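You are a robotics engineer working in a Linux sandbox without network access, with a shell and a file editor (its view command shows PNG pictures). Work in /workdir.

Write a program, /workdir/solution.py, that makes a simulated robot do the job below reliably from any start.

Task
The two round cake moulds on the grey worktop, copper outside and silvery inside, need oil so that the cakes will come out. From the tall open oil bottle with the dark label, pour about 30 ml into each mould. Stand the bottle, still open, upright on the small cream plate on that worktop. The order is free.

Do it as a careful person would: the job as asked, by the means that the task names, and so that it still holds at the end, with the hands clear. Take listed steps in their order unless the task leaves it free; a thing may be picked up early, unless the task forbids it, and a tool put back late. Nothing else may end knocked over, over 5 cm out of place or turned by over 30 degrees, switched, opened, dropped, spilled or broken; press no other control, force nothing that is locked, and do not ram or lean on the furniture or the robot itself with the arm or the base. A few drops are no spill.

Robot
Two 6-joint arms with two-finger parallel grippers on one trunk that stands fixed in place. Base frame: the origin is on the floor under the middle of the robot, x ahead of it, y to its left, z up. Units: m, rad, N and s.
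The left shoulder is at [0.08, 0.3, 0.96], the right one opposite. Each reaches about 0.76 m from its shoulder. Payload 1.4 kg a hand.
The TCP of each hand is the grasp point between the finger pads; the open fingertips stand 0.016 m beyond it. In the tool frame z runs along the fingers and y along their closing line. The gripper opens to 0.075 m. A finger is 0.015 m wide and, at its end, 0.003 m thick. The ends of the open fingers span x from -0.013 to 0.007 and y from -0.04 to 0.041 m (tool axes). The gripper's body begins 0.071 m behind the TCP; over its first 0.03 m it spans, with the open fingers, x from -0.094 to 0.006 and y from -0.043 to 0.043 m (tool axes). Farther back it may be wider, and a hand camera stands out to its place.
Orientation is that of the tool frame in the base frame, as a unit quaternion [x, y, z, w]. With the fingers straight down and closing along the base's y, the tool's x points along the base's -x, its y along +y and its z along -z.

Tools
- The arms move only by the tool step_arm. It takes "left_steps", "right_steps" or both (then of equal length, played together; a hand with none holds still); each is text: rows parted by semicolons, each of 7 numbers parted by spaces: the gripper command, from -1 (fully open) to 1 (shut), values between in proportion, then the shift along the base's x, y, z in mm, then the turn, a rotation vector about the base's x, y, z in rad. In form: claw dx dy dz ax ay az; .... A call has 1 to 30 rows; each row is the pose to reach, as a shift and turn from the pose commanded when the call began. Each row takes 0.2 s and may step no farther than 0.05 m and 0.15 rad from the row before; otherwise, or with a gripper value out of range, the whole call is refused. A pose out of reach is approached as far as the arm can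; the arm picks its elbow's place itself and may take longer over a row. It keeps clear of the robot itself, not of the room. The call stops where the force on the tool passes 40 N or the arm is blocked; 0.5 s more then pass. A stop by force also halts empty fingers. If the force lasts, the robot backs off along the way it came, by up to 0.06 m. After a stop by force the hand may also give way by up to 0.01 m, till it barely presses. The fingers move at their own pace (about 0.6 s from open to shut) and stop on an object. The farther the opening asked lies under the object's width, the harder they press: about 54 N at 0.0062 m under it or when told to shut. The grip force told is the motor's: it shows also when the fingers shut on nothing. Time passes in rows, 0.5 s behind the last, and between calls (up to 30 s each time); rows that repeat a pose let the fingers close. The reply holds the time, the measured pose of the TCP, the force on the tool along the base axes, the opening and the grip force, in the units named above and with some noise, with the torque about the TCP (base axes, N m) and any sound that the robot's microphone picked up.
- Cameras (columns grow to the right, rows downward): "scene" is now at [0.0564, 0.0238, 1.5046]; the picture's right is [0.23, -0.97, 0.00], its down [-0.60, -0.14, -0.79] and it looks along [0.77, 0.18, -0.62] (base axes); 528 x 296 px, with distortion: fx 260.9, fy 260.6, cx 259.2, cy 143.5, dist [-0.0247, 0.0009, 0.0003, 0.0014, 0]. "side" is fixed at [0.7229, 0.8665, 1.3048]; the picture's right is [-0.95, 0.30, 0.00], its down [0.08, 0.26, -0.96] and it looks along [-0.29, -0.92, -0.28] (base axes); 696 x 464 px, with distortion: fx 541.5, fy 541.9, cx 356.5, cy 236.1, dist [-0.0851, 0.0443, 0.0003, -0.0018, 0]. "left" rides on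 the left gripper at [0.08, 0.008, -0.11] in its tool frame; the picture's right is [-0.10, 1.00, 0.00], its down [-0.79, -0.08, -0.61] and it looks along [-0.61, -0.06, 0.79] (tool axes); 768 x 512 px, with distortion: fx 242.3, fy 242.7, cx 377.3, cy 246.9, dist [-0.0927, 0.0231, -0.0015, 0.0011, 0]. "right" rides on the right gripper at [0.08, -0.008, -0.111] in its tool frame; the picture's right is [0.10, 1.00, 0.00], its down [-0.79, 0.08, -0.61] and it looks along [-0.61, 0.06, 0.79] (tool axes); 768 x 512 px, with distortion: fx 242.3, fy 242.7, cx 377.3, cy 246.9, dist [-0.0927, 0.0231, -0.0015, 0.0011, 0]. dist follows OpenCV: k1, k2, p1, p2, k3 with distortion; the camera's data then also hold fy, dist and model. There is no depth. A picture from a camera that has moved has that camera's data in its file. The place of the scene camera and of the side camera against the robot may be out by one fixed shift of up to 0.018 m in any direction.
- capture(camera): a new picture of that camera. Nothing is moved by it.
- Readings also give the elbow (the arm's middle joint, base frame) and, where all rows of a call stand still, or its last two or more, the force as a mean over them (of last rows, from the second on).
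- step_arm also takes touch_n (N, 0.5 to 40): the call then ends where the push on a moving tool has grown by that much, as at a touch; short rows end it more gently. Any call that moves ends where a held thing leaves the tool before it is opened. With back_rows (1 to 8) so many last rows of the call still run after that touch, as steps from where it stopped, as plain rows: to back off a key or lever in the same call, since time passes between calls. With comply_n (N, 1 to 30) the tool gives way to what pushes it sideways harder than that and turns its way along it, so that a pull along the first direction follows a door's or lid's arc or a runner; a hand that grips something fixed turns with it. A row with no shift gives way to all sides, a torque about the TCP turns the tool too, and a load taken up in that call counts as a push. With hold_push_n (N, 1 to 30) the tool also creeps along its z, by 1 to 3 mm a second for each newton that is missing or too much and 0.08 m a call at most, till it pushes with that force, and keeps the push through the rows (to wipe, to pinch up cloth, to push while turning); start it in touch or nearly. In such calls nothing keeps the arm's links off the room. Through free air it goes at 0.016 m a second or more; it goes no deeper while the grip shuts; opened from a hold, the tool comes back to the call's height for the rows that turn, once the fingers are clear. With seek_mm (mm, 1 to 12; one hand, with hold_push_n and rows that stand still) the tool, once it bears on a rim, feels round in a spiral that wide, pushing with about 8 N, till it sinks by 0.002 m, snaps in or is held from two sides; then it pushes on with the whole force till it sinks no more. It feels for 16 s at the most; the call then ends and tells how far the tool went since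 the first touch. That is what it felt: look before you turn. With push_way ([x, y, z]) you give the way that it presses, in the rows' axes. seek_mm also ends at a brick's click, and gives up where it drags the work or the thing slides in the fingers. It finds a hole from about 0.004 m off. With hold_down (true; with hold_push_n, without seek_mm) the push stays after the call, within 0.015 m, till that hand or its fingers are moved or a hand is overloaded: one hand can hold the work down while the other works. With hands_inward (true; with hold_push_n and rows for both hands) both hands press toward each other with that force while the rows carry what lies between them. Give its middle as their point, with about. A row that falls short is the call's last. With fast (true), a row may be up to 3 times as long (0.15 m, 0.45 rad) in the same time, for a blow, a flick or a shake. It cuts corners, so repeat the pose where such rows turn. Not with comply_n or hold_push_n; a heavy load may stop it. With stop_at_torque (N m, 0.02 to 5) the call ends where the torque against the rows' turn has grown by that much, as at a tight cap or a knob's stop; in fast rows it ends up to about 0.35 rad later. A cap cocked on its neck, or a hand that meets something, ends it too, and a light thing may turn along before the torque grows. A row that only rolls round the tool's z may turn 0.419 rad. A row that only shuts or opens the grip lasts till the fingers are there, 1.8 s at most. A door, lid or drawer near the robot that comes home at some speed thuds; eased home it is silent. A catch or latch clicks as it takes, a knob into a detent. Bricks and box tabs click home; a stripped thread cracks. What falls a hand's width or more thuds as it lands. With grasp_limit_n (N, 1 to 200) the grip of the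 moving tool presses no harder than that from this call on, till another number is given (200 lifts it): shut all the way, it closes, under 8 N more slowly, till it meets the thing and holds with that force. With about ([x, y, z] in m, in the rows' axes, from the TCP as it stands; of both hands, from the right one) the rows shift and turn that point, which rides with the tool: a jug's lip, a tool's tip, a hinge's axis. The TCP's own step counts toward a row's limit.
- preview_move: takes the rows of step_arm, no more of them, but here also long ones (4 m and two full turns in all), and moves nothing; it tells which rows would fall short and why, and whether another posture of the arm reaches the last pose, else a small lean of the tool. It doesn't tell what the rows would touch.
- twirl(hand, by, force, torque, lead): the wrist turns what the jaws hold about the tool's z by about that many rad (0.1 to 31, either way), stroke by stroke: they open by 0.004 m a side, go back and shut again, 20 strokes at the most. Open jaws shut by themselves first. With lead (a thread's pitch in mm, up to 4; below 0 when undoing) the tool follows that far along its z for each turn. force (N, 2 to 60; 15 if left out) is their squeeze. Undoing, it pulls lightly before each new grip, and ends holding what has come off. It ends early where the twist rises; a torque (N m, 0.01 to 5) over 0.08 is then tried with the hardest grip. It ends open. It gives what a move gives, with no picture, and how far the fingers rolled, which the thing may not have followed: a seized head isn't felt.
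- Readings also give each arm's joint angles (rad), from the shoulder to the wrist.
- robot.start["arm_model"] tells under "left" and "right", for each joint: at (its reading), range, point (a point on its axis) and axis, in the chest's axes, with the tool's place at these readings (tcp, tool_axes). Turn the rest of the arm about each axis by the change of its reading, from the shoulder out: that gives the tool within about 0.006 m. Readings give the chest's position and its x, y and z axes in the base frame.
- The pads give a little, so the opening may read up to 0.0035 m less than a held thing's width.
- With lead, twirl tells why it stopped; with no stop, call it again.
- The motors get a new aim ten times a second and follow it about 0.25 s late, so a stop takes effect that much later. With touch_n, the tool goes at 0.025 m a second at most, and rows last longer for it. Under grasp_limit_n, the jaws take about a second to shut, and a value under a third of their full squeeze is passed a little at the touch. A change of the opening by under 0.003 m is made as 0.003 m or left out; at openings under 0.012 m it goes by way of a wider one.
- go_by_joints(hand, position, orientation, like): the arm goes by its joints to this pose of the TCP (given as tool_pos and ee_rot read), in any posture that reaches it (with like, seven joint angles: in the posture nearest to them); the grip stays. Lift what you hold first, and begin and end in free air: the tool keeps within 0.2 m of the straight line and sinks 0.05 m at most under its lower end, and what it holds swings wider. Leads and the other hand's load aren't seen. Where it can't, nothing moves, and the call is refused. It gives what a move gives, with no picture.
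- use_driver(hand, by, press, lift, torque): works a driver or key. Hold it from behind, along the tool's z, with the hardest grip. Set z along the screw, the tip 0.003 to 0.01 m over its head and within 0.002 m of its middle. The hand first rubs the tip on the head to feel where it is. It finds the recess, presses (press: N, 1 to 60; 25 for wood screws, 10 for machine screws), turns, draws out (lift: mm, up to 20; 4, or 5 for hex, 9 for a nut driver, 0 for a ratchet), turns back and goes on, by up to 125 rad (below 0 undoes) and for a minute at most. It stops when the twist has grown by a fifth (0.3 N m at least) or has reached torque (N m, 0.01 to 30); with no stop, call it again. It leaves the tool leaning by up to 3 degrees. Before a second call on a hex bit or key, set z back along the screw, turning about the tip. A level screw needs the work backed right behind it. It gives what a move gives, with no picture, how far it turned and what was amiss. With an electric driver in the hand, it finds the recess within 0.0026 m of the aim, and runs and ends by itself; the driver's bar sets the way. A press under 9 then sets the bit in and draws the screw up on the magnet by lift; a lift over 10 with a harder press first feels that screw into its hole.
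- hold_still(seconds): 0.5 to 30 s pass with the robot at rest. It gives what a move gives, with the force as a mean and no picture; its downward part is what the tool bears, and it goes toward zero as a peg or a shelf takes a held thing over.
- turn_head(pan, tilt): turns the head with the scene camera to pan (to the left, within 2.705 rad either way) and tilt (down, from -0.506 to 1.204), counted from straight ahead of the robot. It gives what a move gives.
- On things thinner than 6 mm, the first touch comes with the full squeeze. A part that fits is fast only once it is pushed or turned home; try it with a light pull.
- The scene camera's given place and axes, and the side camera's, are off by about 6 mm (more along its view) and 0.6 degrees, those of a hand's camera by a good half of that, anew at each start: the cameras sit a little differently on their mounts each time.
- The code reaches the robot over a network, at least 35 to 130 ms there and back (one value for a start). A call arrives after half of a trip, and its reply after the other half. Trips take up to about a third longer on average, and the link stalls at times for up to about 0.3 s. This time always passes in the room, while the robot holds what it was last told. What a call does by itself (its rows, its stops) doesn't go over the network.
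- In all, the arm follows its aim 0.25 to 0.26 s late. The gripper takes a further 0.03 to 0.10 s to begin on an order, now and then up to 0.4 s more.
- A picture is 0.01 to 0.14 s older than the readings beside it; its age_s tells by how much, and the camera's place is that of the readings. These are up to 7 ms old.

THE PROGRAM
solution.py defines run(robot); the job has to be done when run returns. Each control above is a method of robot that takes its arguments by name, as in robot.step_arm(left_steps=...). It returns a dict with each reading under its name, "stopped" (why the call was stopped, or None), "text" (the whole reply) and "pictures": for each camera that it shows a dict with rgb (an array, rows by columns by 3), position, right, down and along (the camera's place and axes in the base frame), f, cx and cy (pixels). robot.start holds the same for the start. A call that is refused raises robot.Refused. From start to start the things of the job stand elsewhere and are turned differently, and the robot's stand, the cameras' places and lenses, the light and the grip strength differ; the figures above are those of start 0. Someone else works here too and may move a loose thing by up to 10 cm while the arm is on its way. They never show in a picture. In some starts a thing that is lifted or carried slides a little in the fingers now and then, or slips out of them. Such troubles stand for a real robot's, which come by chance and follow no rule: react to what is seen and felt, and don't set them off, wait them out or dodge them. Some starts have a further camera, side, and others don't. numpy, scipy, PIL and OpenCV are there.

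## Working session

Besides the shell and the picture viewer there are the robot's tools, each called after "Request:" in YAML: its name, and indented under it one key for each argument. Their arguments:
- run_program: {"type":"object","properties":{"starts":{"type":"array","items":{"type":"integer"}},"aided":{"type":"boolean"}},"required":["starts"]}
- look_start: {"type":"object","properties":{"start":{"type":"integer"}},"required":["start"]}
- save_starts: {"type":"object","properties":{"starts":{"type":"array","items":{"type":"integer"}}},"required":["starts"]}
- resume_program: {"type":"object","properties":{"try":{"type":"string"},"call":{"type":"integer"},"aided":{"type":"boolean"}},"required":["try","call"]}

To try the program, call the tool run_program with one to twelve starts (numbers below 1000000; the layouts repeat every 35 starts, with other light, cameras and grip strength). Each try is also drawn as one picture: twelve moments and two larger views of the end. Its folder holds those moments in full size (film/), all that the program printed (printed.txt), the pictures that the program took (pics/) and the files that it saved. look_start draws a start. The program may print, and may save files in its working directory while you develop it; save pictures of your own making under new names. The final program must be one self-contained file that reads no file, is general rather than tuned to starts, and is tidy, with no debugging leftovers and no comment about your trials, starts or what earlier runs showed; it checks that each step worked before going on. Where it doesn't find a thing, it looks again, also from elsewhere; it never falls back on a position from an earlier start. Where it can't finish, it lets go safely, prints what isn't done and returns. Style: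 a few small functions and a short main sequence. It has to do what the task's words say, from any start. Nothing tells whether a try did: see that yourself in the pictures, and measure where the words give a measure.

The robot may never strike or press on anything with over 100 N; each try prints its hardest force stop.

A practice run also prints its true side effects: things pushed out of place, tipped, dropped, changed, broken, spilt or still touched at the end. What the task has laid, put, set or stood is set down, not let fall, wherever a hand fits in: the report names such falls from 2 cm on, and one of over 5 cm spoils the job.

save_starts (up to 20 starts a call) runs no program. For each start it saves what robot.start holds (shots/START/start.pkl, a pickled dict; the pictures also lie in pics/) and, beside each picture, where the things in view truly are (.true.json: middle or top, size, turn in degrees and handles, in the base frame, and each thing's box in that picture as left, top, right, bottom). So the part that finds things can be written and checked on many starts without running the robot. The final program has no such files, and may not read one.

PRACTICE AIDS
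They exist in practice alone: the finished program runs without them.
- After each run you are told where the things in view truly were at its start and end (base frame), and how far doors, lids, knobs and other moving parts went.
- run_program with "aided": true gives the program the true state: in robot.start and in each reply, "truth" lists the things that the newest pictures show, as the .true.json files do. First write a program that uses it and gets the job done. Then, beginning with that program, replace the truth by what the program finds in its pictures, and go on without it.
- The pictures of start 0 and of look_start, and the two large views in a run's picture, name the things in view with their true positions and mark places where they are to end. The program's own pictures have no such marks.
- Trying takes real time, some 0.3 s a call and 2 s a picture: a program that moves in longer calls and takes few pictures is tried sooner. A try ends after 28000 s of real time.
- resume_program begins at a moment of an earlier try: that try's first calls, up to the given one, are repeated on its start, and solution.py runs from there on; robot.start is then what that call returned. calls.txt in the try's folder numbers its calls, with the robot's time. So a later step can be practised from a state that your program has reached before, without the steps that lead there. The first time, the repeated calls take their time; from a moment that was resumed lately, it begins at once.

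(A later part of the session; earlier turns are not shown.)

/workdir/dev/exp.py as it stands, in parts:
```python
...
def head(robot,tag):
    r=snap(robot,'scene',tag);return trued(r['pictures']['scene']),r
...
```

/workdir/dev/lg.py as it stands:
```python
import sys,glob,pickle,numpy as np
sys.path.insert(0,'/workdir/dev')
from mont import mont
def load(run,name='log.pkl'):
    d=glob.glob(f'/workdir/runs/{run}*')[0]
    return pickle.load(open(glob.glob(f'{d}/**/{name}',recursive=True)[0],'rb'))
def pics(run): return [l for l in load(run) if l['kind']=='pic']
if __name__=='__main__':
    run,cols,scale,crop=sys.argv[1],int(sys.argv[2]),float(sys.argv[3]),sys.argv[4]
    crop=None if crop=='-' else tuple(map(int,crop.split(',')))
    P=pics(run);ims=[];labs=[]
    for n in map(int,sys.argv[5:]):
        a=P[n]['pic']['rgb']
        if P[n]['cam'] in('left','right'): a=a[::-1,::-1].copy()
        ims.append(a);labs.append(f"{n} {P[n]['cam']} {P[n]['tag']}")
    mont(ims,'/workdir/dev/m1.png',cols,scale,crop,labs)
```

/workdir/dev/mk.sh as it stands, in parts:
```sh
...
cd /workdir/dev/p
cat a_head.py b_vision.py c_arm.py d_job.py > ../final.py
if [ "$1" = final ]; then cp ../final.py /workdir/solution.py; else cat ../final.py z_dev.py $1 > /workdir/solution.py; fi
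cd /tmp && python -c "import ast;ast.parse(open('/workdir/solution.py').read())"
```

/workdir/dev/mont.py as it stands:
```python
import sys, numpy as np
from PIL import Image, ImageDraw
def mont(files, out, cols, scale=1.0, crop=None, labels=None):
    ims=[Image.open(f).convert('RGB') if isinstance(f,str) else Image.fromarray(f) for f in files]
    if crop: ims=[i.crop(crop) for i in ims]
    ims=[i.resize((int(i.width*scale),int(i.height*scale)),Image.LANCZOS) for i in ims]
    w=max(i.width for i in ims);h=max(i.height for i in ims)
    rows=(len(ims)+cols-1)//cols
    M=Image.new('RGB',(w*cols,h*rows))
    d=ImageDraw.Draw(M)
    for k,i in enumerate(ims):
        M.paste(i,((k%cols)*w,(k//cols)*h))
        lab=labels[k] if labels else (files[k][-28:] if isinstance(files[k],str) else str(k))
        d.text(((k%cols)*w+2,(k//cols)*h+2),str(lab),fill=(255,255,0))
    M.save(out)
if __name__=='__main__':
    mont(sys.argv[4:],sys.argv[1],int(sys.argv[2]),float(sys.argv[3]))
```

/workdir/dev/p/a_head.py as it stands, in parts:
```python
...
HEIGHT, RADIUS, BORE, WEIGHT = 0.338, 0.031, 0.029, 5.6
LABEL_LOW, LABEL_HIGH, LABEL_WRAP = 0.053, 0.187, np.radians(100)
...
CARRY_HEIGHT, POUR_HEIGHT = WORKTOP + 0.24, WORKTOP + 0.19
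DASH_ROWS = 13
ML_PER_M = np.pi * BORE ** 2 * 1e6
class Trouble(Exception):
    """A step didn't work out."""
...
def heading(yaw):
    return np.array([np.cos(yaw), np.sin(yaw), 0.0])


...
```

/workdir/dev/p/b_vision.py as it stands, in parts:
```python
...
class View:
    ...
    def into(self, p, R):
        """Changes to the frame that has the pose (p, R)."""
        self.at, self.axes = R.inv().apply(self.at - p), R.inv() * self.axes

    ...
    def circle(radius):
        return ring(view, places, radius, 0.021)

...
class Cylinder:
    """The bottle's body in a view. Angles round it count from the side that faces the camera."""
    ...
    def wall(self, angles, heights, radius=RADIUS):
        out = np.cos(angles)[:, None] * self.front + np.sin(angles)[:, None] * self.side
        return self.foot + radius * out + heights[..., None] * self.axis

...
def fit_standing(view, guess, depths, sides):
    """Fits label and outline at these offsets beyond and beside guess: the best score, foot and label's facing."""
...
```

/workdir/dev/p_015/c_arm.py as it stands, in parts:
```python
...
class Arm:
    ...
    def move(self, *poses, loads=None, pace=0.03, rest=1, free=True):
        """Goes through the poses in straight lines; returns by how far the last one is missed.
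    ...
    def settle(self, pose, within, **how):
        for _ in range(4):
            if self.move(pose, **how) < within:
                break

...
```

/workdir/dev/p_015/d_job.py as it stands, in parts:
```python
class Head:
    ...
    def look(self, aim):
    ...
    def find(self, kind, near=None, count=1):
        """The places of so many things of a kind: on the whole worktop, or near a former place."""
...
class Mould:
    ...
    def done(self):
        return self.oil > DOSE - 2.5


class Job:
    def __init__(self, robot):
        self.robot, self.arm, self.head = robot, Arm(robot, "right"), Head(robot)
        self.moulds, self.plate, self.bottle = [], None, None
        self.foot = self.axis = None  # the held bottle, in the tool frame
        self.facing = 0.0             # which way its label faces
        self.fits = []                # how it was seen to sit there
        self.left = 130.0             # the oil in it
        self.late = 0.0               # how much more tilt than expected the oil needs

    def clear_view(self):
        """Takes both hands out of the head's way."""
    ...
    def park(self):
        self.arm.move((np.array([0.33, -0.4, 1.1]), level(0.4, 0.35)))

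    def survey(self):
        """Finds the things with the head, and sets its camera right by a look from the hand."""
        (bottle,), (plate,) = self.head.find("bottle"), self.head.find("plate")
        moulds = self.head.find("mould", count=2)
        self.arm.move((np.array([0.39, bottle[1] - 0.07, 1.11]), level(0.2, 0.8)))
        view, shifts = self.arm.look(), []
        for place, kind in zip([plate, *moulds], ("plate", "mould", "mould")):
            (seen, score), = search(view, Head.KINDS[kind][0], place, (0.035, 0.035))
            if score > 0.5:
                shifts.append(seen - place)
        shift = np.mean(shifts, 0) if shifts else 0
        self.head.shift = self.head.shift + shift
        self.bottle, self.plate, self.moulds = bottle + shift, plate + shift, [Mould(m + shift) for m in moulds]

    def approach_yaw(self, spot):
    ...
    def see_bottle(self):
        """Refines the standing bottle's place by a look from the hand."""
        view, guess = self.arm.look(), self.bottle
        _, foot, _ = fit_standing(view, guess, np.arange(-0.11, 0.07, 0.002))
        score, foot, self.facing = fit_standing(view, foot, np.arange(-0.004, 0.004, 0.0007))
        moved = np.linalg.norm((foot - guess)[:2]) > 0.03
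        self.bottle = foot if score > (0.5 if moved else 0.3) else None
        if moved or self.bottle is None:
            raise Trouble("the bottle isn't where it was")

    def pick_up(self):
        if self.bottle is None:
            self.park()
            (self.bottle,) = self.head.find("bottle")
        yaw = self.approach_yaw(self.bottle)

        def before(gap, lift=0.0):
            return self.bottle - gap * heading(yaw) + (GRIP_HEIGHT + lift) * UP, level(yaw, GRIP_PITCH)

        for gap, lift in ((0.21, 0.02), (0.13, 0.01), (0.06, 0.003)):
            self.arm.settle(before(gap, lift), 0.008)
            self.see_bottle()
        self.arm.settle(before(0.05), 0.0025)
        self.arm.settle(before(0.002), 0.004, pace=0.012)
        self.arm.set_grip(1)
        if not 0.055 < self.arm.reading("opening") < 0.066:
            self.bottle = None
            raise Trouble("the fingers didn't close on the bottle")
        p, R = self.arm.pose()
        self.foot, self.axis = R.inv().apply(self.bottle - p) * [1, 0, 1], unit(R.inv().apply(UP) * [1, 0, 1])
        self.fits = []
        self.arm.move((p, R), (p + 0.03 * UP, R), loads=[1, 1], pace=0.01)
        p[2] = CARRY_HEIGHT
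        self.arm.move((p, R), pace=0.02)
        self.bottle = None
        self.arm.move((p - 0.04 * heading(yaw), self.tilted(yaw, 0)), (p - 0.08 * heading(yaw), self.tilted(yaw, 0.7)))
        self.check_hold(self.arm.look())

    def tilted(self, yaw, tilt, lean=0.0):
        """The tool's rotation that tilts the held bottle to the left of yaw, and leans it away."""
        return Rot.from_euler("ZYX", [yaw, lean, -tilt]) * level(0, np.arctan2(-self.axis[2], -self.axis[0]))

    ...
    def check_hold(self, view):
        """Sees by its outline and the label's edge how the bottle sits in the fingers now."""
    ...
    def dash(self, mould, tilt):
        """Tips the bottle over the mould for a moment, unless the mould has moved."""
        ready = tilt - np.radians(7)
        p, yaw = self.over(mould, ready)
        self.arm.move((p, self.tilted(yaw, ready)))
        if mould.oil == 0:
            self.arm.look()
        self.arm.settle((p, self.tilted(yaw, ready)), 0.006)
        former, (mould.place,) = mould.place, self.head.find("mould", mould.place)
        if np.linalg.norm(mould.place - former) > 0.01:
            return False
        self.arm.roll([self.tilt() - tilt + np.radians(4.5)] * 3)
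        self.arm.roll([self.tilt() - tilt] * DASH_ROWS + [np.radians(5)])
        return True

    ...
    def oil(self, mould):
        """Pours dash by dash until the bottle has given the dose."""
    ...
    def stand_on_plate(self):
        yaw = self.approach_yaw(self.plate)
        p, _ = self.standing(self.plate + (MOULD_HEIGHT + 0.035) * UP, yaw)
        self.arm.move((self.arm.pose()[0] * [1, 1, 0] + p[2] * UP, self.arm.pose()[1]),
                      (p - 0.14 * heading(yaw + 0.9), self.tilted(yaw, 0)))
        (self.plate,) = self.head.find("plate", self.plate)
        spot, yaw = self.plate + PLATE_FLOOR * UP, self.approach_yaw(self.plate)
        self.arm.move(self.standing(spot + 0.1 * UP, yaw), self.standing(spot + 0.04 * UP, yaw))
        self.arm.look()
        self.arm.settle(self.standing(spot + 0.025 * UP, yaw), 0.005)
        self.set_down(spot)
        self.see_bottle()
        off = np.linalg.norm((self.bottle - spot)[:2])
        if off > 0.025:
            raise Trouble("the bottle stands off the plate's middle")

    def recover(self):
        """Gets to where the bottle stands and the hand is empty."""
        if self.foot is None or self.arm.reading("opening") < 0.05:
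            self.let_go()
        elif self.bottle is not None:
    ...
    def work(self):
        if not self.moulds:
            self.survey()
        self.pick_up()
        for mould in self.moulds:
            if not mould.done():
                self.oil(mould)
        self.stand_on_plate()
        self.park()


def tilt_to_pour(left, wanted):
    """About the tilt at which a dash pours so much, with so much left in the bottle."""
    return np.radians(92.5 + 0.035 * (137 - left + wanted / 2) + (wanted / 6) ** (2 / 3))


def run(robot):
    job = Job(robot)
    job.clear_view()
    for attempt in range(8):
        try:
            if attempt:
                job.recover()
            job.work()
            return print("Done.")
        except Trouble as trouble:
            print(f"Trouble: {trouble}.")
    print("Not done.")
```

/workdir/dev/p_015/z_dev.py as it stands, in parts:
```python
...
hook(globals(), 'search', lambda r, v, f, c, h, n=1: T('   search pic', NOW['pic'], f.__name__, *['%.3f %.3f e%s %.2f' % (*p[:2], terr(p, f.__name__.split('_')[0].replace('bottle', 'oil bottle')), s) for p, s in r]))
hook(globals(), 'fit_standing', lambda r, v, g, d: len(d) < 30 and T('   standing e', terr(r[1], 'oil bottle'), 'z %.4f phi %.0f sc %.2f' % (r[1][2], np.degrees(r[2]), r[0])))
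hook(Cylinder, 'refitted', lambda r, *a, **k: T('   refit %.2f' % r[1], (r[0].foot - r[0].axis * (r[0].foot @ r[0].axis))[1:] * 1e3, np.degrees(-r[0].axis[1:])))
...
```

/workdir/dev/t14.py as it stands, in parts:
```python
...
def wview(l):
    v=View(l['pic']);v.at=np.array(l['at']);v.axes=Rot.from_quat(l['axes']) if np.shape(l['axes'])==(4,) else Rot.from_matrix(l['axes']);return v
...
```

```bash
cd /workdir/dev/p; python - <<'EOF'
s=open('d_job.py').read()
def rep(a,b,n=1):
    global s
    assert s.count(a)>=1,a
    s=s.replace(a,b,n)
rep('''        self.moulds, self.plate, self.bottle = [], None, None
''','''        self.moulds, self.plate = [], None
        self.bottle = None            # where the bottle stands, if that is known
        self.sighted = None           # where the head has last seen it
        self.on_plate = False
''')
rep('''        self.bottle, self.plate, self.moulds = bottle + shift, plate + shift, [Mould(m + shift) for m in moulds]
''','''        self.bottle = self.sighted = bottle + shift
        self.plate, self.moulds = plate + shift, [Mould(place + shift) for place in moulds]
''')
rep('''        _, foot, _ = fit_standing(view, guess, np.arange(-0.11, 0.07, 0.002))
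        score, foot, self.facing = fit_standing(view, foot, np.arange(-0.004, 0.004, 0.0007))
''','''        _, foot, _ = fit_standing(view, guess, np.arange(-0.11, 0.07, 0.003), np.linspace(-0.018, 0.018, 5))
        score, foot, self.facing = fit_standing(view, foot, np.arange(-0.004, 0.004, 0.0007), [0])
''')
rep('''            (self.bottle,) = self.head.find("bottle")
        yaw''','''            self.bottle = self.sighted = self.head.find("bottle")[0]
        yaw''')
rep('''            self.see_bottle()
        self.arm.settle(before(0.05), 0.0025)
''','''            self.see_bottle()
        error = (self.bottle - self.sighted) * [1, 1, 0]
        if np.linalg.norm(error) < 0.022:
            self.head.shift, self.sighted = self.head.shift + error, self.bottle
        self.arm.settle(before(0.05), 0.0025)
''')
rep('''        self.fits = []
        self.arm.move((p, R), (p + 0.03''','''        self.fits, self.on_plate = [], False
        self.arm.move((p, R), (p + 0.03''')
rep('''        self.bottle = None
        self.arm.move((p - 0.04 * heading(yaw), self.tilted(yaw, 0)), (p - 0.08 * heading(yaw), self.tilted(yaw, 0.7)))
        self.check_hold(self.arm.look())
''','''        self.check_hold(self.arm.look())
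        self.bottle = None
        self.arm.move((p - 0.04 * heading(yaw), self.tilted(yaw, 0)), (p - 0.08 * heading(yaw), self.tilted(yaw, 0.7)))
''')
rep('''        if mould.oil == 0:
            self.arm.look()
''','''        self.check_hold(self.arm.look())
''')
rep('''            raise Trouble("the bottle stands off the plate's middle")
''','''            raise Trouble("the bottle stands off the plate's middle")
        self.park()
        self.head.find("plate", self.plate)
        self.head.find("bottle", self.plate)
        self.on_plate = True
''')
rep('''        if not self.moulds:
            self.survey()
        self.pick_up()
        for mould in self.moulds:
            if not mould.done():
                self.oil(mould)
        self.stand_on_plate()
        self.park()
''','''        if not self.moulds:
            self.clear_view()
            self.survey()
        if not (self.on_plate and all(mould.done() for mould in self.moulds)):
            self.pick_up()
            for mould in self.moulds:
                if not mould.done():
                    self.oil(mould)
            self.stand_on_plate()
''')
rep("    job.clear_view()\n    for attempt","    for attempt")
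rep("92.5 + 0.035 * (137 - left + wanted / 2) + (wanted / 6) ** (2 / 3)","92.6 + 0.055 * (137 - left + wanted / 2) + (wanted / 7) ** (2 / 3)")
open('d_job.py','w').write(s)
s=open('a_head.py').read();rep('DASH_ROWS = 13','DASH_ROWS = 6');open('a_head.py','w').write(s)
s=open('z_dev.py').read();rep("lambda r, v, g, d: len(d) < 30","lambda r, v, g, d, sd: len(d) < 30");open('z_dev.py','w').write(s)
EOF
sh /workdir/dev/mk.sh
```

```text
(no output)
```

Request:
run_program:
  starts: [10,29,32]
  aided: true

```text
start 10: the program ran to its end; ended at 274 s after 145 calls; force stops 0; side effects: none; picture: runs/016_start10/film.png
truly, at the start (base frame, m): oil bottle middle [0.577, -0.032, 1.059], turned 81.0 degrees; copper cake mould middle [0.595, 0.284, 0.931], turned -5.0 degrees; copper cake mould middle [0.57, 0.1, 0.931], turned -90.0 degrees; dessert plate middle [0.561, -0.19, 0.901], turned 83.0 degrees; cutlery drawer middle [0.656, 0.292, 0.753], slid to 0.0 (shut 0.0, open 0.359); lid middle [0.5, -0.02, 0.898], turned -90.0 degrees; utensil drawer middle [0.656, -0.111, 0.753], slid to 0.0 (shut 0.0, open 0.359); lamp button middle [0.765, 0.275, 0.908], slid to -0.0 (shut 0.0, open 0.004); oven temperature dial middle [0.479, 0.65, 0.764], turned to 0.0 degrees (shut 0.0, open 260.0); tea towel middle [0.696, -0.307, 1.126], its own corners [[0.659, -0.353, 0.891], [0.601, -0.353, 0.951], [0.693, -0.303, 1.495], [0.661, -0.241, 1.111]], 8% lying open; battery table lamp middle [0.809, 0.275, 1.036], turned -90.0 degrees
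truly, at the end (base frame, m): oil bottle middle [0.572, -0.191, 1.064], turned 84.0 degrees; copper cake mould middle [0.595, 0.284, 0.931], turned -5.0 degrees; copper cake mould middle [0.57, 0.1, 0.931], turned -90.0 degrees; dessert plate middle [0.561, -0.19, 0.901], turned 83.0 degrees; oven temperature dial middle [0.479, 0.65, 0.764], turned to 0.0 degrees (shut 0.0, open 260.0); tea towel middle [0.696, -0.307, 1.126], its own corners [[0.659, -0.353, 0.891], [0.601, -0.353, 0.951], [0.693, -0.303, 1.495], [0.661, -0.241, 1.111]], 8% lying open
truly, parts that move: cutlery drawer slides from 0 (shut) to 359 (open) mm: 0 at the start, 0 to 0 on the way, 0 at the end; utensil drawer slides from 0 (shut) to 359 (open) mm: 0 at the start, 0 to 0 on the way, 0 at the end; lamp button slides from 0 (shut) to 4 (open) mm: -0 at the start, -0 to -0 on the way, -0 at the end; oven temperature dial turns from 0 (shut) to 260 (open) degrees: 0 at the start, 0 to 0 on the way, 0 at the end
A mould got 32.0 ml.
A mould got 44.0 ml.
Trouble: the plate wasn't found.
Done.

start 29: the program ran to its end; ended at 555 s after 281 calls; force stops 0; side effects: none; picture: runs/016_start29/film.png
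truly, at the start (base frame, m): oil bottle middle [0.71, -0.204, 1.059], turned 104.0 degrees; copper cake mould middle [0.59, 0.18, 0.931], turned -90.0 degrees; copper cake mould middle [0.57, 0.0, 0.931], turned -90.0 degrees; dessert plate middle [0.554, -0.325, 0.901], turned -8.0 degrees; lid middle [0.5, -0.12, 0.898], turned -90.0 degrees; hob four zone key middle [0.504, 0.54, 0.896], slid to -0.0 (shut 0.0, open 0.002); oven temperature dial middle [0.479, 0.55, 0.764], turned to 0.0 degrees (shut 0.0, open 260.0); utensil drawer middle [0.656, -0.211, 0.753], slid to 0.0 (shut 0.0, open 0.359); hob three zone key middle [0.504, 0.58, 0.896], slid to -0.0 (shut 0.0, open 0.002); cutlery drawer middle [0.656, 0.192, 0.753], slid to 0.0 (shut 0.0, open 0.359); hob two zone key middle [0.504, 0.62, 0.896], slid to -0.0 (shut 0.0, open 0.002); lamp button middle [0.765, 0.175, 0.908], slid to -0.0 (shut 0.0, open 0.004); tea towel middle [0.696, -0.407, 1.126], its own corners [[0.659, -0.453, 0.891], [0.601, -0.453, 0.951], [0.693, -0.403, 1.495], [0.661, -0.341, 1.111]], 8% lying open; kitchen roll middle [0.75, -0.065, 1.002], turned -90.0 degrees; battery table lamp middle [0.809, 0.175, 1.036], turned -90.0 degrees
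truly, at the end (base frame, m): oil bottle middle [0.567, -0.327, 1.064], turned 102.0 degrees; copper cake mould middle [0.59, 0.18, 0.931], turned -90.0 degrees; copper cake mould middle [0.57, 0.0, 0.931], turned -90.0 degrees; dessert plate middle [0.554, -0.325, 0.901], turned -8.0 degrees; hob four zone key middle [0.504, 0.54, 0.896], slid to -0.0 (shut 0.0, open 0.002); hob three zone key middle [0.504, 0.58, 0.896], slid to -0.0 (shut 0.0, open 0.002); hob two zone key middle [0.504, 0.62, 0.896], slid to -0.0 (shut 0.0, open 0.002); oven temperature dial middle [0.479, 0.55, 0.764], turned to 0.0 degrees (shut 0.0, open 260.0); tea towel middle [0.696, -0.407, 1.126], its own corners [[0.659, -0.453, 0.891], [0.601, -0.453, 0.951], [0.693, -0.403, 1.495], [0.661, -0.341, 1.111]], 8% lying open; lid middle [0.5, -0.12, 0.898], turned -90.0 degrees
truly, parts that move: hob four zone key slides from 0 (shut) to 2 (open) mm: -0 at the start, -0 to -0 on the way, -0 at the end; oven temperature dial turns from 0 (shut) to 260 (open) degrees: 0 at the start, 0 to 0 on the way, 0 at the end; utensil drawer slides from 0 (shut) to 359 (open) mm: 0 at the start, 0 to 0 on the way, 0 at the end; hob three zone key slides from 0 (shut) to 2 (open) mm: -0 at the start, -0 to -0 on the way, -0 at the end; cutlery drawer slides from 0 (shut) to 359 (open) mm: 0 at the start, 0 to 0 on the way, 0 at the end; hob two zone key slides from 0 (shut) to 2 (open) mm: -0 at the start, -0 to -0 on the way, -0 at the end; lamp button slides from 0 (shut) to 4 (open) mm: -0 at the start, -0 to -0 on the way, -0 at the end
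A mould got 88.9 ml.
Trouble: the bottle has slid in the fingers.
A mould got 28.0 ml.
Trouble: the bottle stands off the plate's middle.
Trouble: the bottle stands off the plate's middle.
Trouble: the bottle isn't where it was.
Trouble: the bottle stands off the plate's middle.
Trouble: the bottle isn't where it was.
Done.

start 32: the program ran to its end; ended at 108 s after 45 calls; force stops 0; side effects: none; picture: runs/016_start32/film.png
truly, at the start (base frame, m): oil bottle middle [0.703, 0.009, 1.059], turned -43.0 degrees; copper cake mould middle [0.64, 0.33, 0.931], turned -90.0 degrees; copper cake mould middle [0.62, 0.15, 0.931], turned -90.0 degrees; dessert plate middle [0.588, -0.173, 0.901], turned 149.0 degrees; lid middle [0.55, 0.03, 0.898], turned -90.0 degrees; cutlery drawer middle [0.706, 0.342, 0.753], slid to 0.0 (shut 0.0, open 0.359); utensil drawer middle [0.706, -0.061, 0.753], slid to 0.0 (shut 0.0, open 0.359); lamp button middle [0.815, 0.325, 0.908], slid to -0.0 (shut 0.0, open 0.004); tea towel middle [0.746, -0.257, 1.126], its own corners [[0.709, -0.303, 0.891], [0.651, -0.303, 0.951], [0.743, -0.253, 1.495], [0.711, -0.191, 1.111]], 8% lying open; oven temperature dial middle [0.529, 0.7, 0.764], turned to 0.0 degrees (shut 0.0, open 260.0)
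truly, at the end (base frame, m): oil bottle middle [0.702, 0.009, 1.059], turned -43.0 degrees; copper cake mould middle [0.64, 0.33, 0.931], turned -90.0 degrees; copper cake mould middle [0.62, 0.15, 0.931], turned -90.0 degrees; dessert plate middle [0.588, -0.173, 0.901], turned 149.0 degrees; lid middle [0.549, 0.03, 0.898], turned -90.0 degrees; utensil drawer middle [0.706, -0.061, 0.753], slid to 0.0 (shut 0.0, open 0.359); kitchen roll middle [0.8, 0.085, 1.002], turned -90.0 degrees; tea towel middle [0.746, -0.257, 1.126], its own corners [[0.709, -0.303, 0.891], [0.651, -0.303, 0.951], [0.743, -0.253, 1.495], [0.711, -0.191, 1.111]], 8% lying open; bottle stopper middle [0.875, 0.0, 0.909], turned -90.0 degrees; wooden spoon middle [0.77, 0.06, 0.74], turned 0.0 degrees; oven temperature dial middle [0.529, 0.7, 0.764], turned to 0.0 degrees (shut 0.0, open 260.0); mug middle [0.906, -0.123, 0.942], turned -70.0 degrees
truly, parts that move: cutlery drawer slides from 0 (shut) to 359 (open) mm: 0 at the start, 0 to 0 on the way, 0 at the end; utensil drawer slides from 0 (shut) to 359 (open) mm: 0 at the start, 0 to 0 on the way, 0 at the end; lamp button slides from 0 (shut) to 4 (open) mm: -0 at the start, -0 to -0 on the way, -0 at the end; oven temperature dial turns from 0 (shut) to 260 (open) degrees: 0 at the start, 0 to 0 on the way, 0 at the end
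Trouble: a pose is out of the right arm's reach.
Trouble: the right arm was stopped: stopped in row 4 (right hand): the arm was blocked; the commanded pose is now the measured one.
Trouble: the right hand didn't get where it was sent.
Trouble: the right hand didn't get where it was sent.
Trouble: the right hand didn't get where it was sent.
Trouble: the right hand didn't get where it was sent.
Trouble: the right hand didn't get where it was sent.
Trouble: the right hand didn't get where it was sent.
Not done.
```

```bash
cd /workdir; cat > dev/tg.sh <<'EOF'
#!/bin/sh
# compact gauge trace
grep -v 'move [rl]' /workdir/runs/$1/trace.txt | cut -c1-130 | awk '/look pic/{L=$2" p"$5;next} /refit/{L=L" "$3;next} /label/{L=L" lab "$4;next} /hold grip/{L=L" g"$4" z"$6" y"$8" p"$10" r"$12; if(P)print P; P=L;next} / oil [0-9]/{print P,substr($0,10);P="";next} {if(P)print P;P="";print}' | sed 's/  */ /g; s/_score//; s/search pic/s/'
EOF
sh dev/tg.sh 016_start10 | tail -n +13; sh dev/tg.sh 016_start29 | sed -n '13,40p'
```

```text
c22 p8 0.33 lab 0.47/0.05 g124.2 z-6.9 y0.5 p10.4 r0.5
c25 p9 0.59 lab 0.41/0.07 g125.3 z-6.8 y0.4 p9.5 r0.3 oil 153.5 0.31/0.04
c27 p10 0.54 lab 0.33/0.06 g125.0 z-6.9 y0.5 p8.6 r0.1 oil 150.6 0.31/0.05
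 62.2 LEFT 152.1
c29 p11 0.39 lab 0.55/0.08 g125.2 z-7.0 y0.5 p8.5 r0.1
 67.8 s 12 mould 0.575 0.098 e[ 5.3 -1.7] 0.93
 71.7 c33 DASH aim 93.64 True lag 29 5.9
c35 p13 0.60 lab 0.41/0.09 g125.3 z-7.2 y0.6 p8.4 r0.1 oil 144.5 0.33/0.04
c37 p14 0.51 lab 0.38/0.07 g125.7 z-7.5 y0.6 p8.4 r0.1 oil 145.3 0.33/0.04
 77.9 LEFT 144.9
c39 p15 0.37 lab 0.59/0.15 g125.2 z-7.1 y0.6 p8.3 r0.1
 83.3 s 16 mould 0.576 0.100 e[6.3 0.3] 0.89
 87.2 c43 DASH aim 95.49 True lag 29 6.1
c45 p17 0.55 lab 0.41/0.09 g125.1 z-7.9 y0.6 p8.3 r0.0 oil 130.5 0.34/0.04
c47 p18 0.50 lab 0.35/0.07 g125.2 z-8.3 y0.6 p8.3 r0.0 oil 130.0 0.33/0.03
 93.6 LEFT 130.3
c49 p19 0.35 lab 0.61/0.15 g124.8 z-8.4 y0.6 p7.9 r-0.1
 99.2 s 20 mould 0.580 0.098 e[10.3 -1.7] 0.84
 103.1 c53 DASH aim 95.51 True lag 26 6.1
c55 p21 0.57 lab 0.41/0.09 g127.7 z-8.5 y0.6 p7.9 r-0.1 oil 120.5 0.35/0.06
c57 p22 0.50 lab 0.38/0.09 g127.6 z-8.7 y0.4 p7.9 r-0.1 oil 119.7 0.40/0.03
 109.7 LEFT 120.1
c59 p23 0.72 lab 0.55/0.07 g127.7 z-8.9 y0.4 p7.9 r-0.1 oil 120.5 0.33/0.02
c61 p24 0.68 lab 0.46/0.07 g127.5 z-10.2 y0.6 p8.2 r-0.1 oil 121.5 0.37/0.02
 116.4 LEFT 121.0
c63 p25 0.58 lab 0.61/0.06 g127.2 z-10.2 y0.6 p7.9 r-0.1
 124.7 s 26 mould 0.601 0.287 e[6.3 3.3] 0.70
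 128.5 c69 DASH aim 96.32 True lag 35 6.1
c71 p27 0.70 lab 0.58/0.07 g127.3 z-10.4 y0.6 p7.9 r-0.1 oil 110.2 0.34/0.02
c73 p28 0.68 lab 0.54/0.07 g127.3 z-10.4 y0.6 p7.9 r-0.1 oil 110.2 0.38/0.01
 135.1 LEFT 110.2
c75 p29 0.62 lab 0.64/0.07 g127.5 z-10.4 y0.6 p7.9 r-0.1
 142.1 s 30 mould 0.603 0.286 e[8.3 2.3] 0.70
 145.9 c80 DASH aim 97.62 True lag 42 6.7
c82 p31 0.68 lab 0.62/0.08 g127.6 z-10.4 y0.6 p7.9 r-0.1 oil 95.6 0.31/0.02
c84 p32 0.62 lab 0.64/0.08 g127.7 z-10.4 y0.6 p7.9 r-0.1 oil 95.1 0.32/0.01
 152.5 LEFT 95.4
c86 p33 0.69 lab 0.64/0.06 g127.0 z-10.1 y0.6 p7.9 r-0.1
 157.9 s 34 mould 0.603 0.286 e[8.3 2.3] 0.66
 161.7 c90 DASH aim 97.18 True lag 45 7.2
c92 p35 0.61 lab 0.64/0.20 g133.5 z-10.4 y0.7 p7.9 r-0.1 oil 77.9 0.23/0.02
c94 p36 0.60 lab 0.63/0.17 g133.2 z-10.4 y0.7 p7.5 r-0.1 oil 81.4 0.22/0.02
c96 p37 0.59 lab 0.67/0.20 g133.0 z-10.4 y0.8 p7.3 r0.1 oil 76.1 0.26/0.03
 171.4 LEFT 77.0
 171.4 == stand_on_plate
 175.6 s 38 plate 0.563 -0.191 e[ 2.3 -0.7] 0.92
 180.7 == set_down
 188.4 == let_go
 195.2 standing e [ 0.4 -1.2] z 0.8944 phi 160 sc 0.60
 202.6 s 42 plate 0.561 -0.191 e[ 0.3 -0.7] 0.52
 204.1 s 43 plate 0.562 -0.193 e[ 1.3 -2.7] 0.52
 205.9 s 44 plate 0.564 -0.196 e[ 3.3 -5.7] 0.51
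 205.9 TROUBLE the plate wasn't found
 205.9 == recover
 205.9 == let_go
 208.1 == pick_up
 210.8 standing e [ 1. -1.8] z 0.8952 phi 165 sc 0.61
 217.8 standing e [ 0.6 -1.9] z 0.8960 phi 160 sc 0.74
 224.7 standing e [ 0.3 -2. ] z 0.8954 phi 165 sc 0.60
c128 p48 0.34 lab 0.54/0.37 g122.0 z-7.1 y0.9 p7.9 r-0.4
 243.7 == stand_on_plate
 247.9 s 49 plate 0.565 -0.192 e[ 4.3 -1.7] 0.92
 252.9 == set_down
 258.8 == let_go
 265.7 standing e [17. 1.5] z 0.8818 phi 300 sc 0.50
 273.9 s 53 plate 0.560 -0.190 e[-0.7 0.3] 0.61
 273.9 s 54 bottle 0.585 -0.196 e[13.3 -4.7] 0.42
c22 p8 0.42 lab 0.57/0.28 g122.7 z-12.6 y-0.2 p8.3 r0.3
c25 p9 0.66 lab 0.37/0.31 g131.0 z-12.4 y-0.2 p7.9 r0.2 oil 163.8 0.30/0.04
c27 p10 0.58 lab 0.29/0.23 g131.1 z-12.1 y-0.2 p7.5 r0.1 oil 162.2 0.30/0.03
 58.6 LEFT 163.0
c29 p11 0.45 lab 0.56/0.33 g131.7 z-12.0 y-0.2 p7.3 r-0.0
 63.7 s 12 mould 0.574 -0.008 e[ 4. -8.5] 0.95
 63.7 c31 DASH aim 93.04 False lag 30 6.0
c33 p13 0.64 lab 0.36/0.34 g131.4 z-12.1 y-0.2 p7.3 r-0.0 oil 163.8 0.30/0.04
c35 p14 0.62 lab 0.31/0.30 g108.2 z-12.1 y-0.2 p7.2 r-0.0 oil 101.7 0.43/0.03
c37 p15 0.64 lab 0.34/0.32 g131.5 z-12.0 y-0.2 p7.2 r-0.1 oil 165.4 0.29/0.07
 72.8 LEFT 164.6
c39 p16 0.43 lab 0.57/0.32 g131.1 z-12.0 y-0.1 p7.0 r-0.1
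 77.4 s 17 mould 0.575 -0.007 e[ 5. -7.5] 0.96
 81.0 c43 DASH aim 92.95 True lag 36 7.1
c45 p18 0.65 lab 0.35/0.25 g131.4 z-12.0 y-0.1 p7.0 r-0.1 oil 161.7 0.32/0.03
c47 p19 0.60 lab 0.32/0.27 g131.3 z-12.2 y-0.1 p7.0 r-0.1 oil 160.6 0.39/0.03
 86.9 LEFT 161.2
c49 p20 0.46 lab 0.57/0.35 g131.7 z-13.1 y-0.1 p7.0 r-0.0
 92.0 s 21 mould 0.574 -0.008 e[ 4. -8.5] 0.95
 95.6 c53 DASH aim 94.29 True lag 33 6.8
c55 p22 0.64 lab 0.36/0.32 g131.3 z-13.1 y-0.1 p7.0 r-0.0 oil 153.0 0.32/0.02
c57 p23 0.62 lab 0.36/0.33 g131.1 z-13.1 y-0.1 p7.0 r-0.0 oil 153.2 0.32/0.04
 101.5 LEFT 153.1
c59 p24 0.45 lab 0.59/0.36 g131.3 z-13.3 y-0.0 p7.3 r0.0
 106.5 s 25 mould 0.575 -0.007 e[ 5. -7.5] 0.94
 110.1 c63 DASH aim 95.83 True lag 33 7.0
c65 p26 0.64 lab 0.39/0.35 g107.8 z-13.2 y-0.0 p7.3 r0.0 oil 74.0 0.30/0.02
c67 p27 0.57 lab 0.39/0.22 g108.2 z-13.2 y-0.0 p7.3 r0.0 oil 74.2 0.35/0.03
```

```bash
cd /workdir; cat > dev/ov.py <<'EOF'
exec(open('/workdir/dev/t14.py').read().split("if __name__")[0])
from mont import mont
def tview(l):
    v=wview(l);v.into(np.array(l['tool'][0]),Rot.from_quat(l['tool'][1]));return v
def px(v,P):
    P=np.asarray(P).reshape(-1,3);loc=(P-v.at)@v.axes.as_matrix()
    return cv2.projectPoints(loc,np.zeros(3),np.zeros(3),v.lens,v.dist)[0][:,0]
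def draw(im,v,P,col,S):
    for u in px(v,P): cv2.circle(im,(int((u[0]+.5)*S),int((u[1]+.5)*S)),1,col,-1)
def held(l,nxt=None,S=2):
    v=tview(l);src=nxt or l;c=Cylinder(v,src['foot'],src['axis'])
    im=cv2.resize(np.uint8(255*(v.rgb/255.)**0.7),None,fx=S,fy=S,interpolation=cv2.INTER_CUBIC)
    a=np.arccos(RADIUS/c.distance)
    for s in(-1,1): draw(im,v,c.wall(np.array([s*a]),np.linspace(0,.13,14)[:,None]),(255,0,255),S)
    draw(im,v,c.wall(np.linspace(-a,a,12),np.array([LABEL_LOW])),(0,255,0),S)
    draw(im,v,c.wall(np.linspace(a,2*np.pi-a,24),np.array([LABEL_LOW])),(0,255,255),S)
    return im[::-1,::-1].copy()
if __name__=='__main__':
    ims=[];labs=[]
    for a in sys.argv[2:]:
        run,ks=a.split(':');P=pics(run)
        for k in map(int,ks.split(',')):
            nx=[l for l in P[k+1:k+3] if 'foot' in l]
            ims.append(held(P[k],nx[0] if nx else None)[380:,500:1000]);labs.append(f'{run} {k}')
    mont(ims,'/workdir/dev/m1.png',int(sys.argv[1]),0.8,None,labs)
EOF
python dev/ov.py 4 016_start10:9,32,35,37 016_start29:8,13,14,26; grep -v '^ *[0-9.]* *\(search\|refit\|label\)' runs/016_start32/trace.txt | sed -n '8,32p' | cut -c1-190
```

```text
  17.9 c10 look pic 4 bias [ 1.3 -1.  -1.7]  ([0.703, 0.009, 1.059], 0, [0.89, 1.228])
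  17.9 == pick_up
  21.2 c11 move r 0 0.501 -0.041 1.032 err [-0.9  0.1 -3.4] [-0.3  0.3  0.3] dq [-0.   0.1  0.4 -0.1 -0.4 -0.1] lag  6  0.9 op 74.9
  21.2 c12 look pic 5 bias [ 1.3 -1.4 -2. ]  ([0.703, 0.009, 1.059], 0, [0.89, 1.228])
  21.2    standing e [-8.5  1.2] z 0.8929 phi 0 sc 0.64
  27.8 c13 move r 0 0.569 -0.022 1.025 err [-1.6  1.   3.2] [ 0.2 -0.4  0.3] dq [ 0.1 -0.5  0.3 -0.3 -0.2 -0. ] lag 11  1.5 op 74.9
  27.8 c14 look pic 6 bias [ 1.3 -1.3 -2.1]  ([0.703, 0.009, 1.059], 0, [0.89, 1.228])
  27.8    standing e [-8.7  1.1] z 0.8930 phi 0 sc 0.75
  35.2 c15 move r 0 0.636 -0.005 1.018 err [-0.5  0.9 -1.1] [ 0.1 -0.  -0.1] dq [ 0.1  0.1  0.1 -0.2  0.3  0.1] lag 10  1.4 op 74.9
  35.2 c16 look pic 7 bias [ 1.5 -1.7 -2. ]  ([0.703, 0.009, 1.059], 0, [0.89, 1.228])
  35.2    standing e [-9.5  2.5] z 0.8924 phi 0 sc 0.72
  41.6 c17 move r 0 0.645 -0.001 1.014 err [-0.8  1.4  2.6] [ 0.1 -0.   0.2] dq [ 0.1 -0.2 -0.2  0.4 -0.1  0. ] lag 13  1.5 op 74.9
  43.0 c18 move r 0 0.645 -0.001 1.014 err [ 0.1 -0.6 -1.9] [-0.2  0.2 -0.2] dq [ 0.   0.1  0.   0.1  0.2 -0.1] lag 11  1.2 op 74.9
  45.2 c19 move r 0 0.692 0.011 1.014 err [ 0.9 -0.5 -1.3] [-0.2  0.2 -0.2] dq [-0.   0.3 -0.5  0.5  0.1  0. ] lag 10  1.0 op 74.9
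  50.4 c21 move r 1 0.692 0.011 1.043 err [ -1.6   0.5 -13.8] [-1.   1.5  0.3] dq [ 0.1  0.4  0.7  0.6 -0.2 -0.2] lag 63 10.0 op 61.4
  50.4 TROUBLE a pose is out of the right arm's reach
  50.4 == recover
  50.4 == set_down
  52.3 TROUBLE the right arm was stopped: stopped in row 4 (right hand): the arm was blocked; the commanded pose is now the measured one
  52.3 == recover
  52.3 == set_down
  54.1 c23 move r 1 0.692 0.011 1.021 err [-5.5  0.3 -5.9] [-0.5  1.1  0.1] dq [ 0.3 -0.9  1.9  0.2  0.2  0.2] lag 66 10.6 op 61.4
  55.5 c24 move r 1 0.692 0.011 1.009 err [-4.   0.   4.8] [-0.1  0.2  0.1] dq [ 0.2 -1.2  0.9  0.6  0.   0. ] lag 55  9.7 op 61.4
  57.0 c25 move r 1 0.692 0.011 0.997 err [-1.5 -0.8 15.1] [ 0.3 -1.1 -0.1] dq [ 0.  -1.4  0.2  0.1  0.1 -0.2] lag 45  8.4 op 61.4
  59.4 c26 move r 0 0.692 0.011 1.012 err [2.9 3.6 0.4] [-0.6  1.1  0. ] dq [ 0.2  1.6 -4.2  3.8  0.1  0. ] lag 13  0.2 op 61.4
```

View /workdir/dev/m1.png

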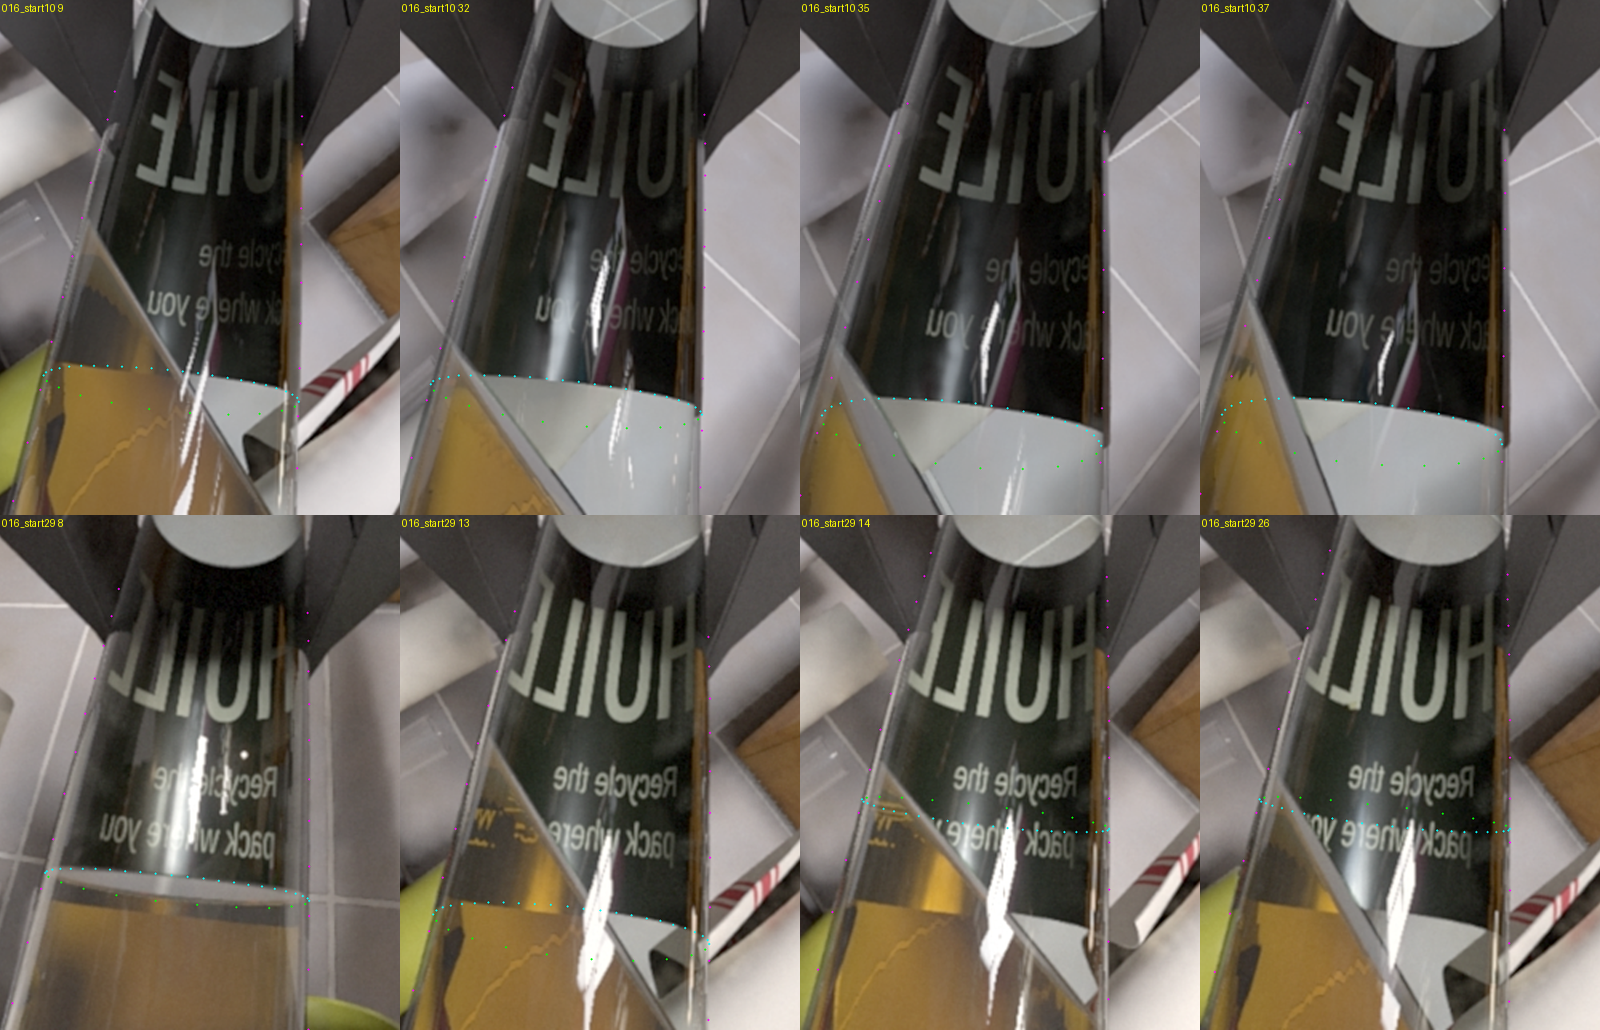

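```bash
cd /workdir; grep -v '^ *[0-9.]* *\(search\|refit\|label\)' runs/016_start32/trace.txt | sed -n '33,48p' | cut -c1-190; python - <<'EOF'
import sys;sys.path.insert(0,'dev')
from lg import *
np.set_printoptions(precision=1,suppress=True,linewidth=170)
L=load('016_start32')
for i,l in enumerate(L):
    if l['kind']=='step_arm' and 18<=i<=31:
        r=l['r'];print(i+1,np.array(r['right_tool_pos'])*1e3,np.degrees(r['right_joint angles']),'aim-q',np.degrees(l['aim']-r['right_joint angles']) if 'aim' in l else r['stopped'],r['right_wrist_force'])
print(L[21]['kw'])
EOF
```

```text
  59.4 c27 look pic 8 bias [ 1.5 -1.  -1.9]  ([0.709, 0.012, 1.06], 2, [0.889, 1.23])
  59.4 == let_go
  65.1 c29 move r 0 0.544 -0.024 0.977 err [ -7.3  -2.7 -57. ] [-4.5  7.8 -0.1] dq [ 0.1  4.9 -1.1  5.5 -0.1  1. ] lag 49  8.0 op 74.9
  65.1 == pick_up
  67.3 TROUBLE the right hand didn't get where it was sent
  67.3 == recover
  67.3 == let_go
  72.7 c32 move r 0 0.337 -0.077 0.991 err [ -6.   -1.5 -61.7] [-5.1  8.2  0. ] dq [-0.6  8.4  1.   1.9 -2.2  3.9] lag 55  8.6 op 74.9
  72.7 == pick_up
  75.3 TROUBLE the right hand didn't get where it was sent
  75.3 == recover
  75.3 == let_go
  81.0 c35 move r 0 0.340 -0.078 0.989 err [ -6.4  -0.8 -58.7] [-5.   8.2 -0. ] dq [-0.4  8.   0.5  2.9 -2.   4. ] lag 52  8.5 op 74.9
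  81.0 == pick_up
  83.7 TROUBLE the right hand didn't get where it was sent
  83.7 == recover
19 [ 694.8    8.2 1019.9] [ 29.6  51.6   0.   60.4 -16.  107.1   3.9] aim-q [-0.3  0.4  0.   0.7 -0.2 -0.4 -0. ] [1.1, 0.6, 1.1]
20 [ 694.7    8.5 1019.9] [ 29.6  51.6   0.   60.4 -16.  106.9   3.9] aim-q [-0.3  0.4  0.   0.7 -0.2 -0.3 -0. ] [1.5, 2.0, 1.1]
21 [ 693.4    9.5 1036.2] [ 29.7  51.2   0.   55.8  -9.2 106.7   3.7] aim-q [-0.3 -2.1  0.  -1.5 -6.4 -0.1  0.1] [8.3, 4.8, -1.4]
22 [ 694.1    9.4 1021.2] [ 29.7  51.5   0.   59.4 -14.1 106.9   4.4] aim-q stopped in row 4 (right hand): the arm was blocked; the commanded pose is now the measured one [0.0, -0.7, 0.2]
23 [ 689.6    9.2 1021.4] [ 29.9  50.4   0.   61.  -14.2 107.1   4.1] aim-q [-0.6 -1.1  0.  -3.1 -6.4 -0.3 -0.1] [-0.6, -0.1, -0.3]
24 [ 691.1    8.8 1020.7] [ 29.8  50.6   0.   61.9 -16.2 106.9   4. ] aim-q [-0.5 -0.7  0.  -2.1 -6.8 -0.2  0. ] [0.9, 0.5, 2.1]
25 [ 693.1    8.8 1019.3] [ 29.7  51.    0.   62.8 -18.9 107.    3.7] aim-q [-0.4 -0.5  0.  -1.4 -6.4 -0.3  0.3] [-11.6, -5.6, 0.1]
26 [ 698.    12.5 1018.5] [ 29.8  53.3   0.   56.3 -12.3 107.    4. ] aim-q [-0.4 -1.1  0.   4.8 -3.8 -0.5 -0.1] [-0.7, 0.3, 7.8]
28 [693.1   9.5 967.6] [ 29.8  55.8   0.   57.2  -8.8 107.    4. ] aim-q [-0.4 -3.6  0.   3.9 -7.3 -0.5 -0.1] [0.3, 0.2, 0.6]
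29 [540.5 -26.8 925.2] [ 35.8  28.1   0.  107.7 -21.7 112.6   6.7] aim-q [-0.4 -4.4  0.   1.6 -5.5 -0.3 -1. ] [-1.5, -1.1, 2.0]
30 [485.8 -40.4 982.5] [ 39.   11.6   0.  123.9 -29.7 115.    6.5] aim-q [-0.7 -3.7  0.  -0.3 -4.6 -0.3 -1.5] [-2.9, -1.4, 1.7]
31 [485.9 -41.  982.3] [ 38.9  11.7   0.  123.9 -29.7 115.    6.5] aim-q [-0.5 -3.8  0.  -0.3 -4.6 -0.3 -1.5] [-1.4, -1.4, 1.1]
32 [334.8 -77.  934.5] [ 54.2 -10.9   0.  148.6 -17.3 127.8  16.4] aim-q [ 0.3 -7.9  0.  -0.5 -1.9  1.8 -3.9] [-1.9, -1.6, 0.3]
{'right_steps': '1.00000 2.71610 -3.75246 -4.44687 0.04371 -0.04362 -0.02996;1.00000 2.71610 -3.75246 -4.44687 0.04371 -0.04362 -0.02996;1.00000 2.71610 -3.75246 -4.44687 0.04371 -0.04362 -0.02996;1.00000 1.03483 -0.17332 -12.23124 0.01390 -0.01809 -0.00291'}
```

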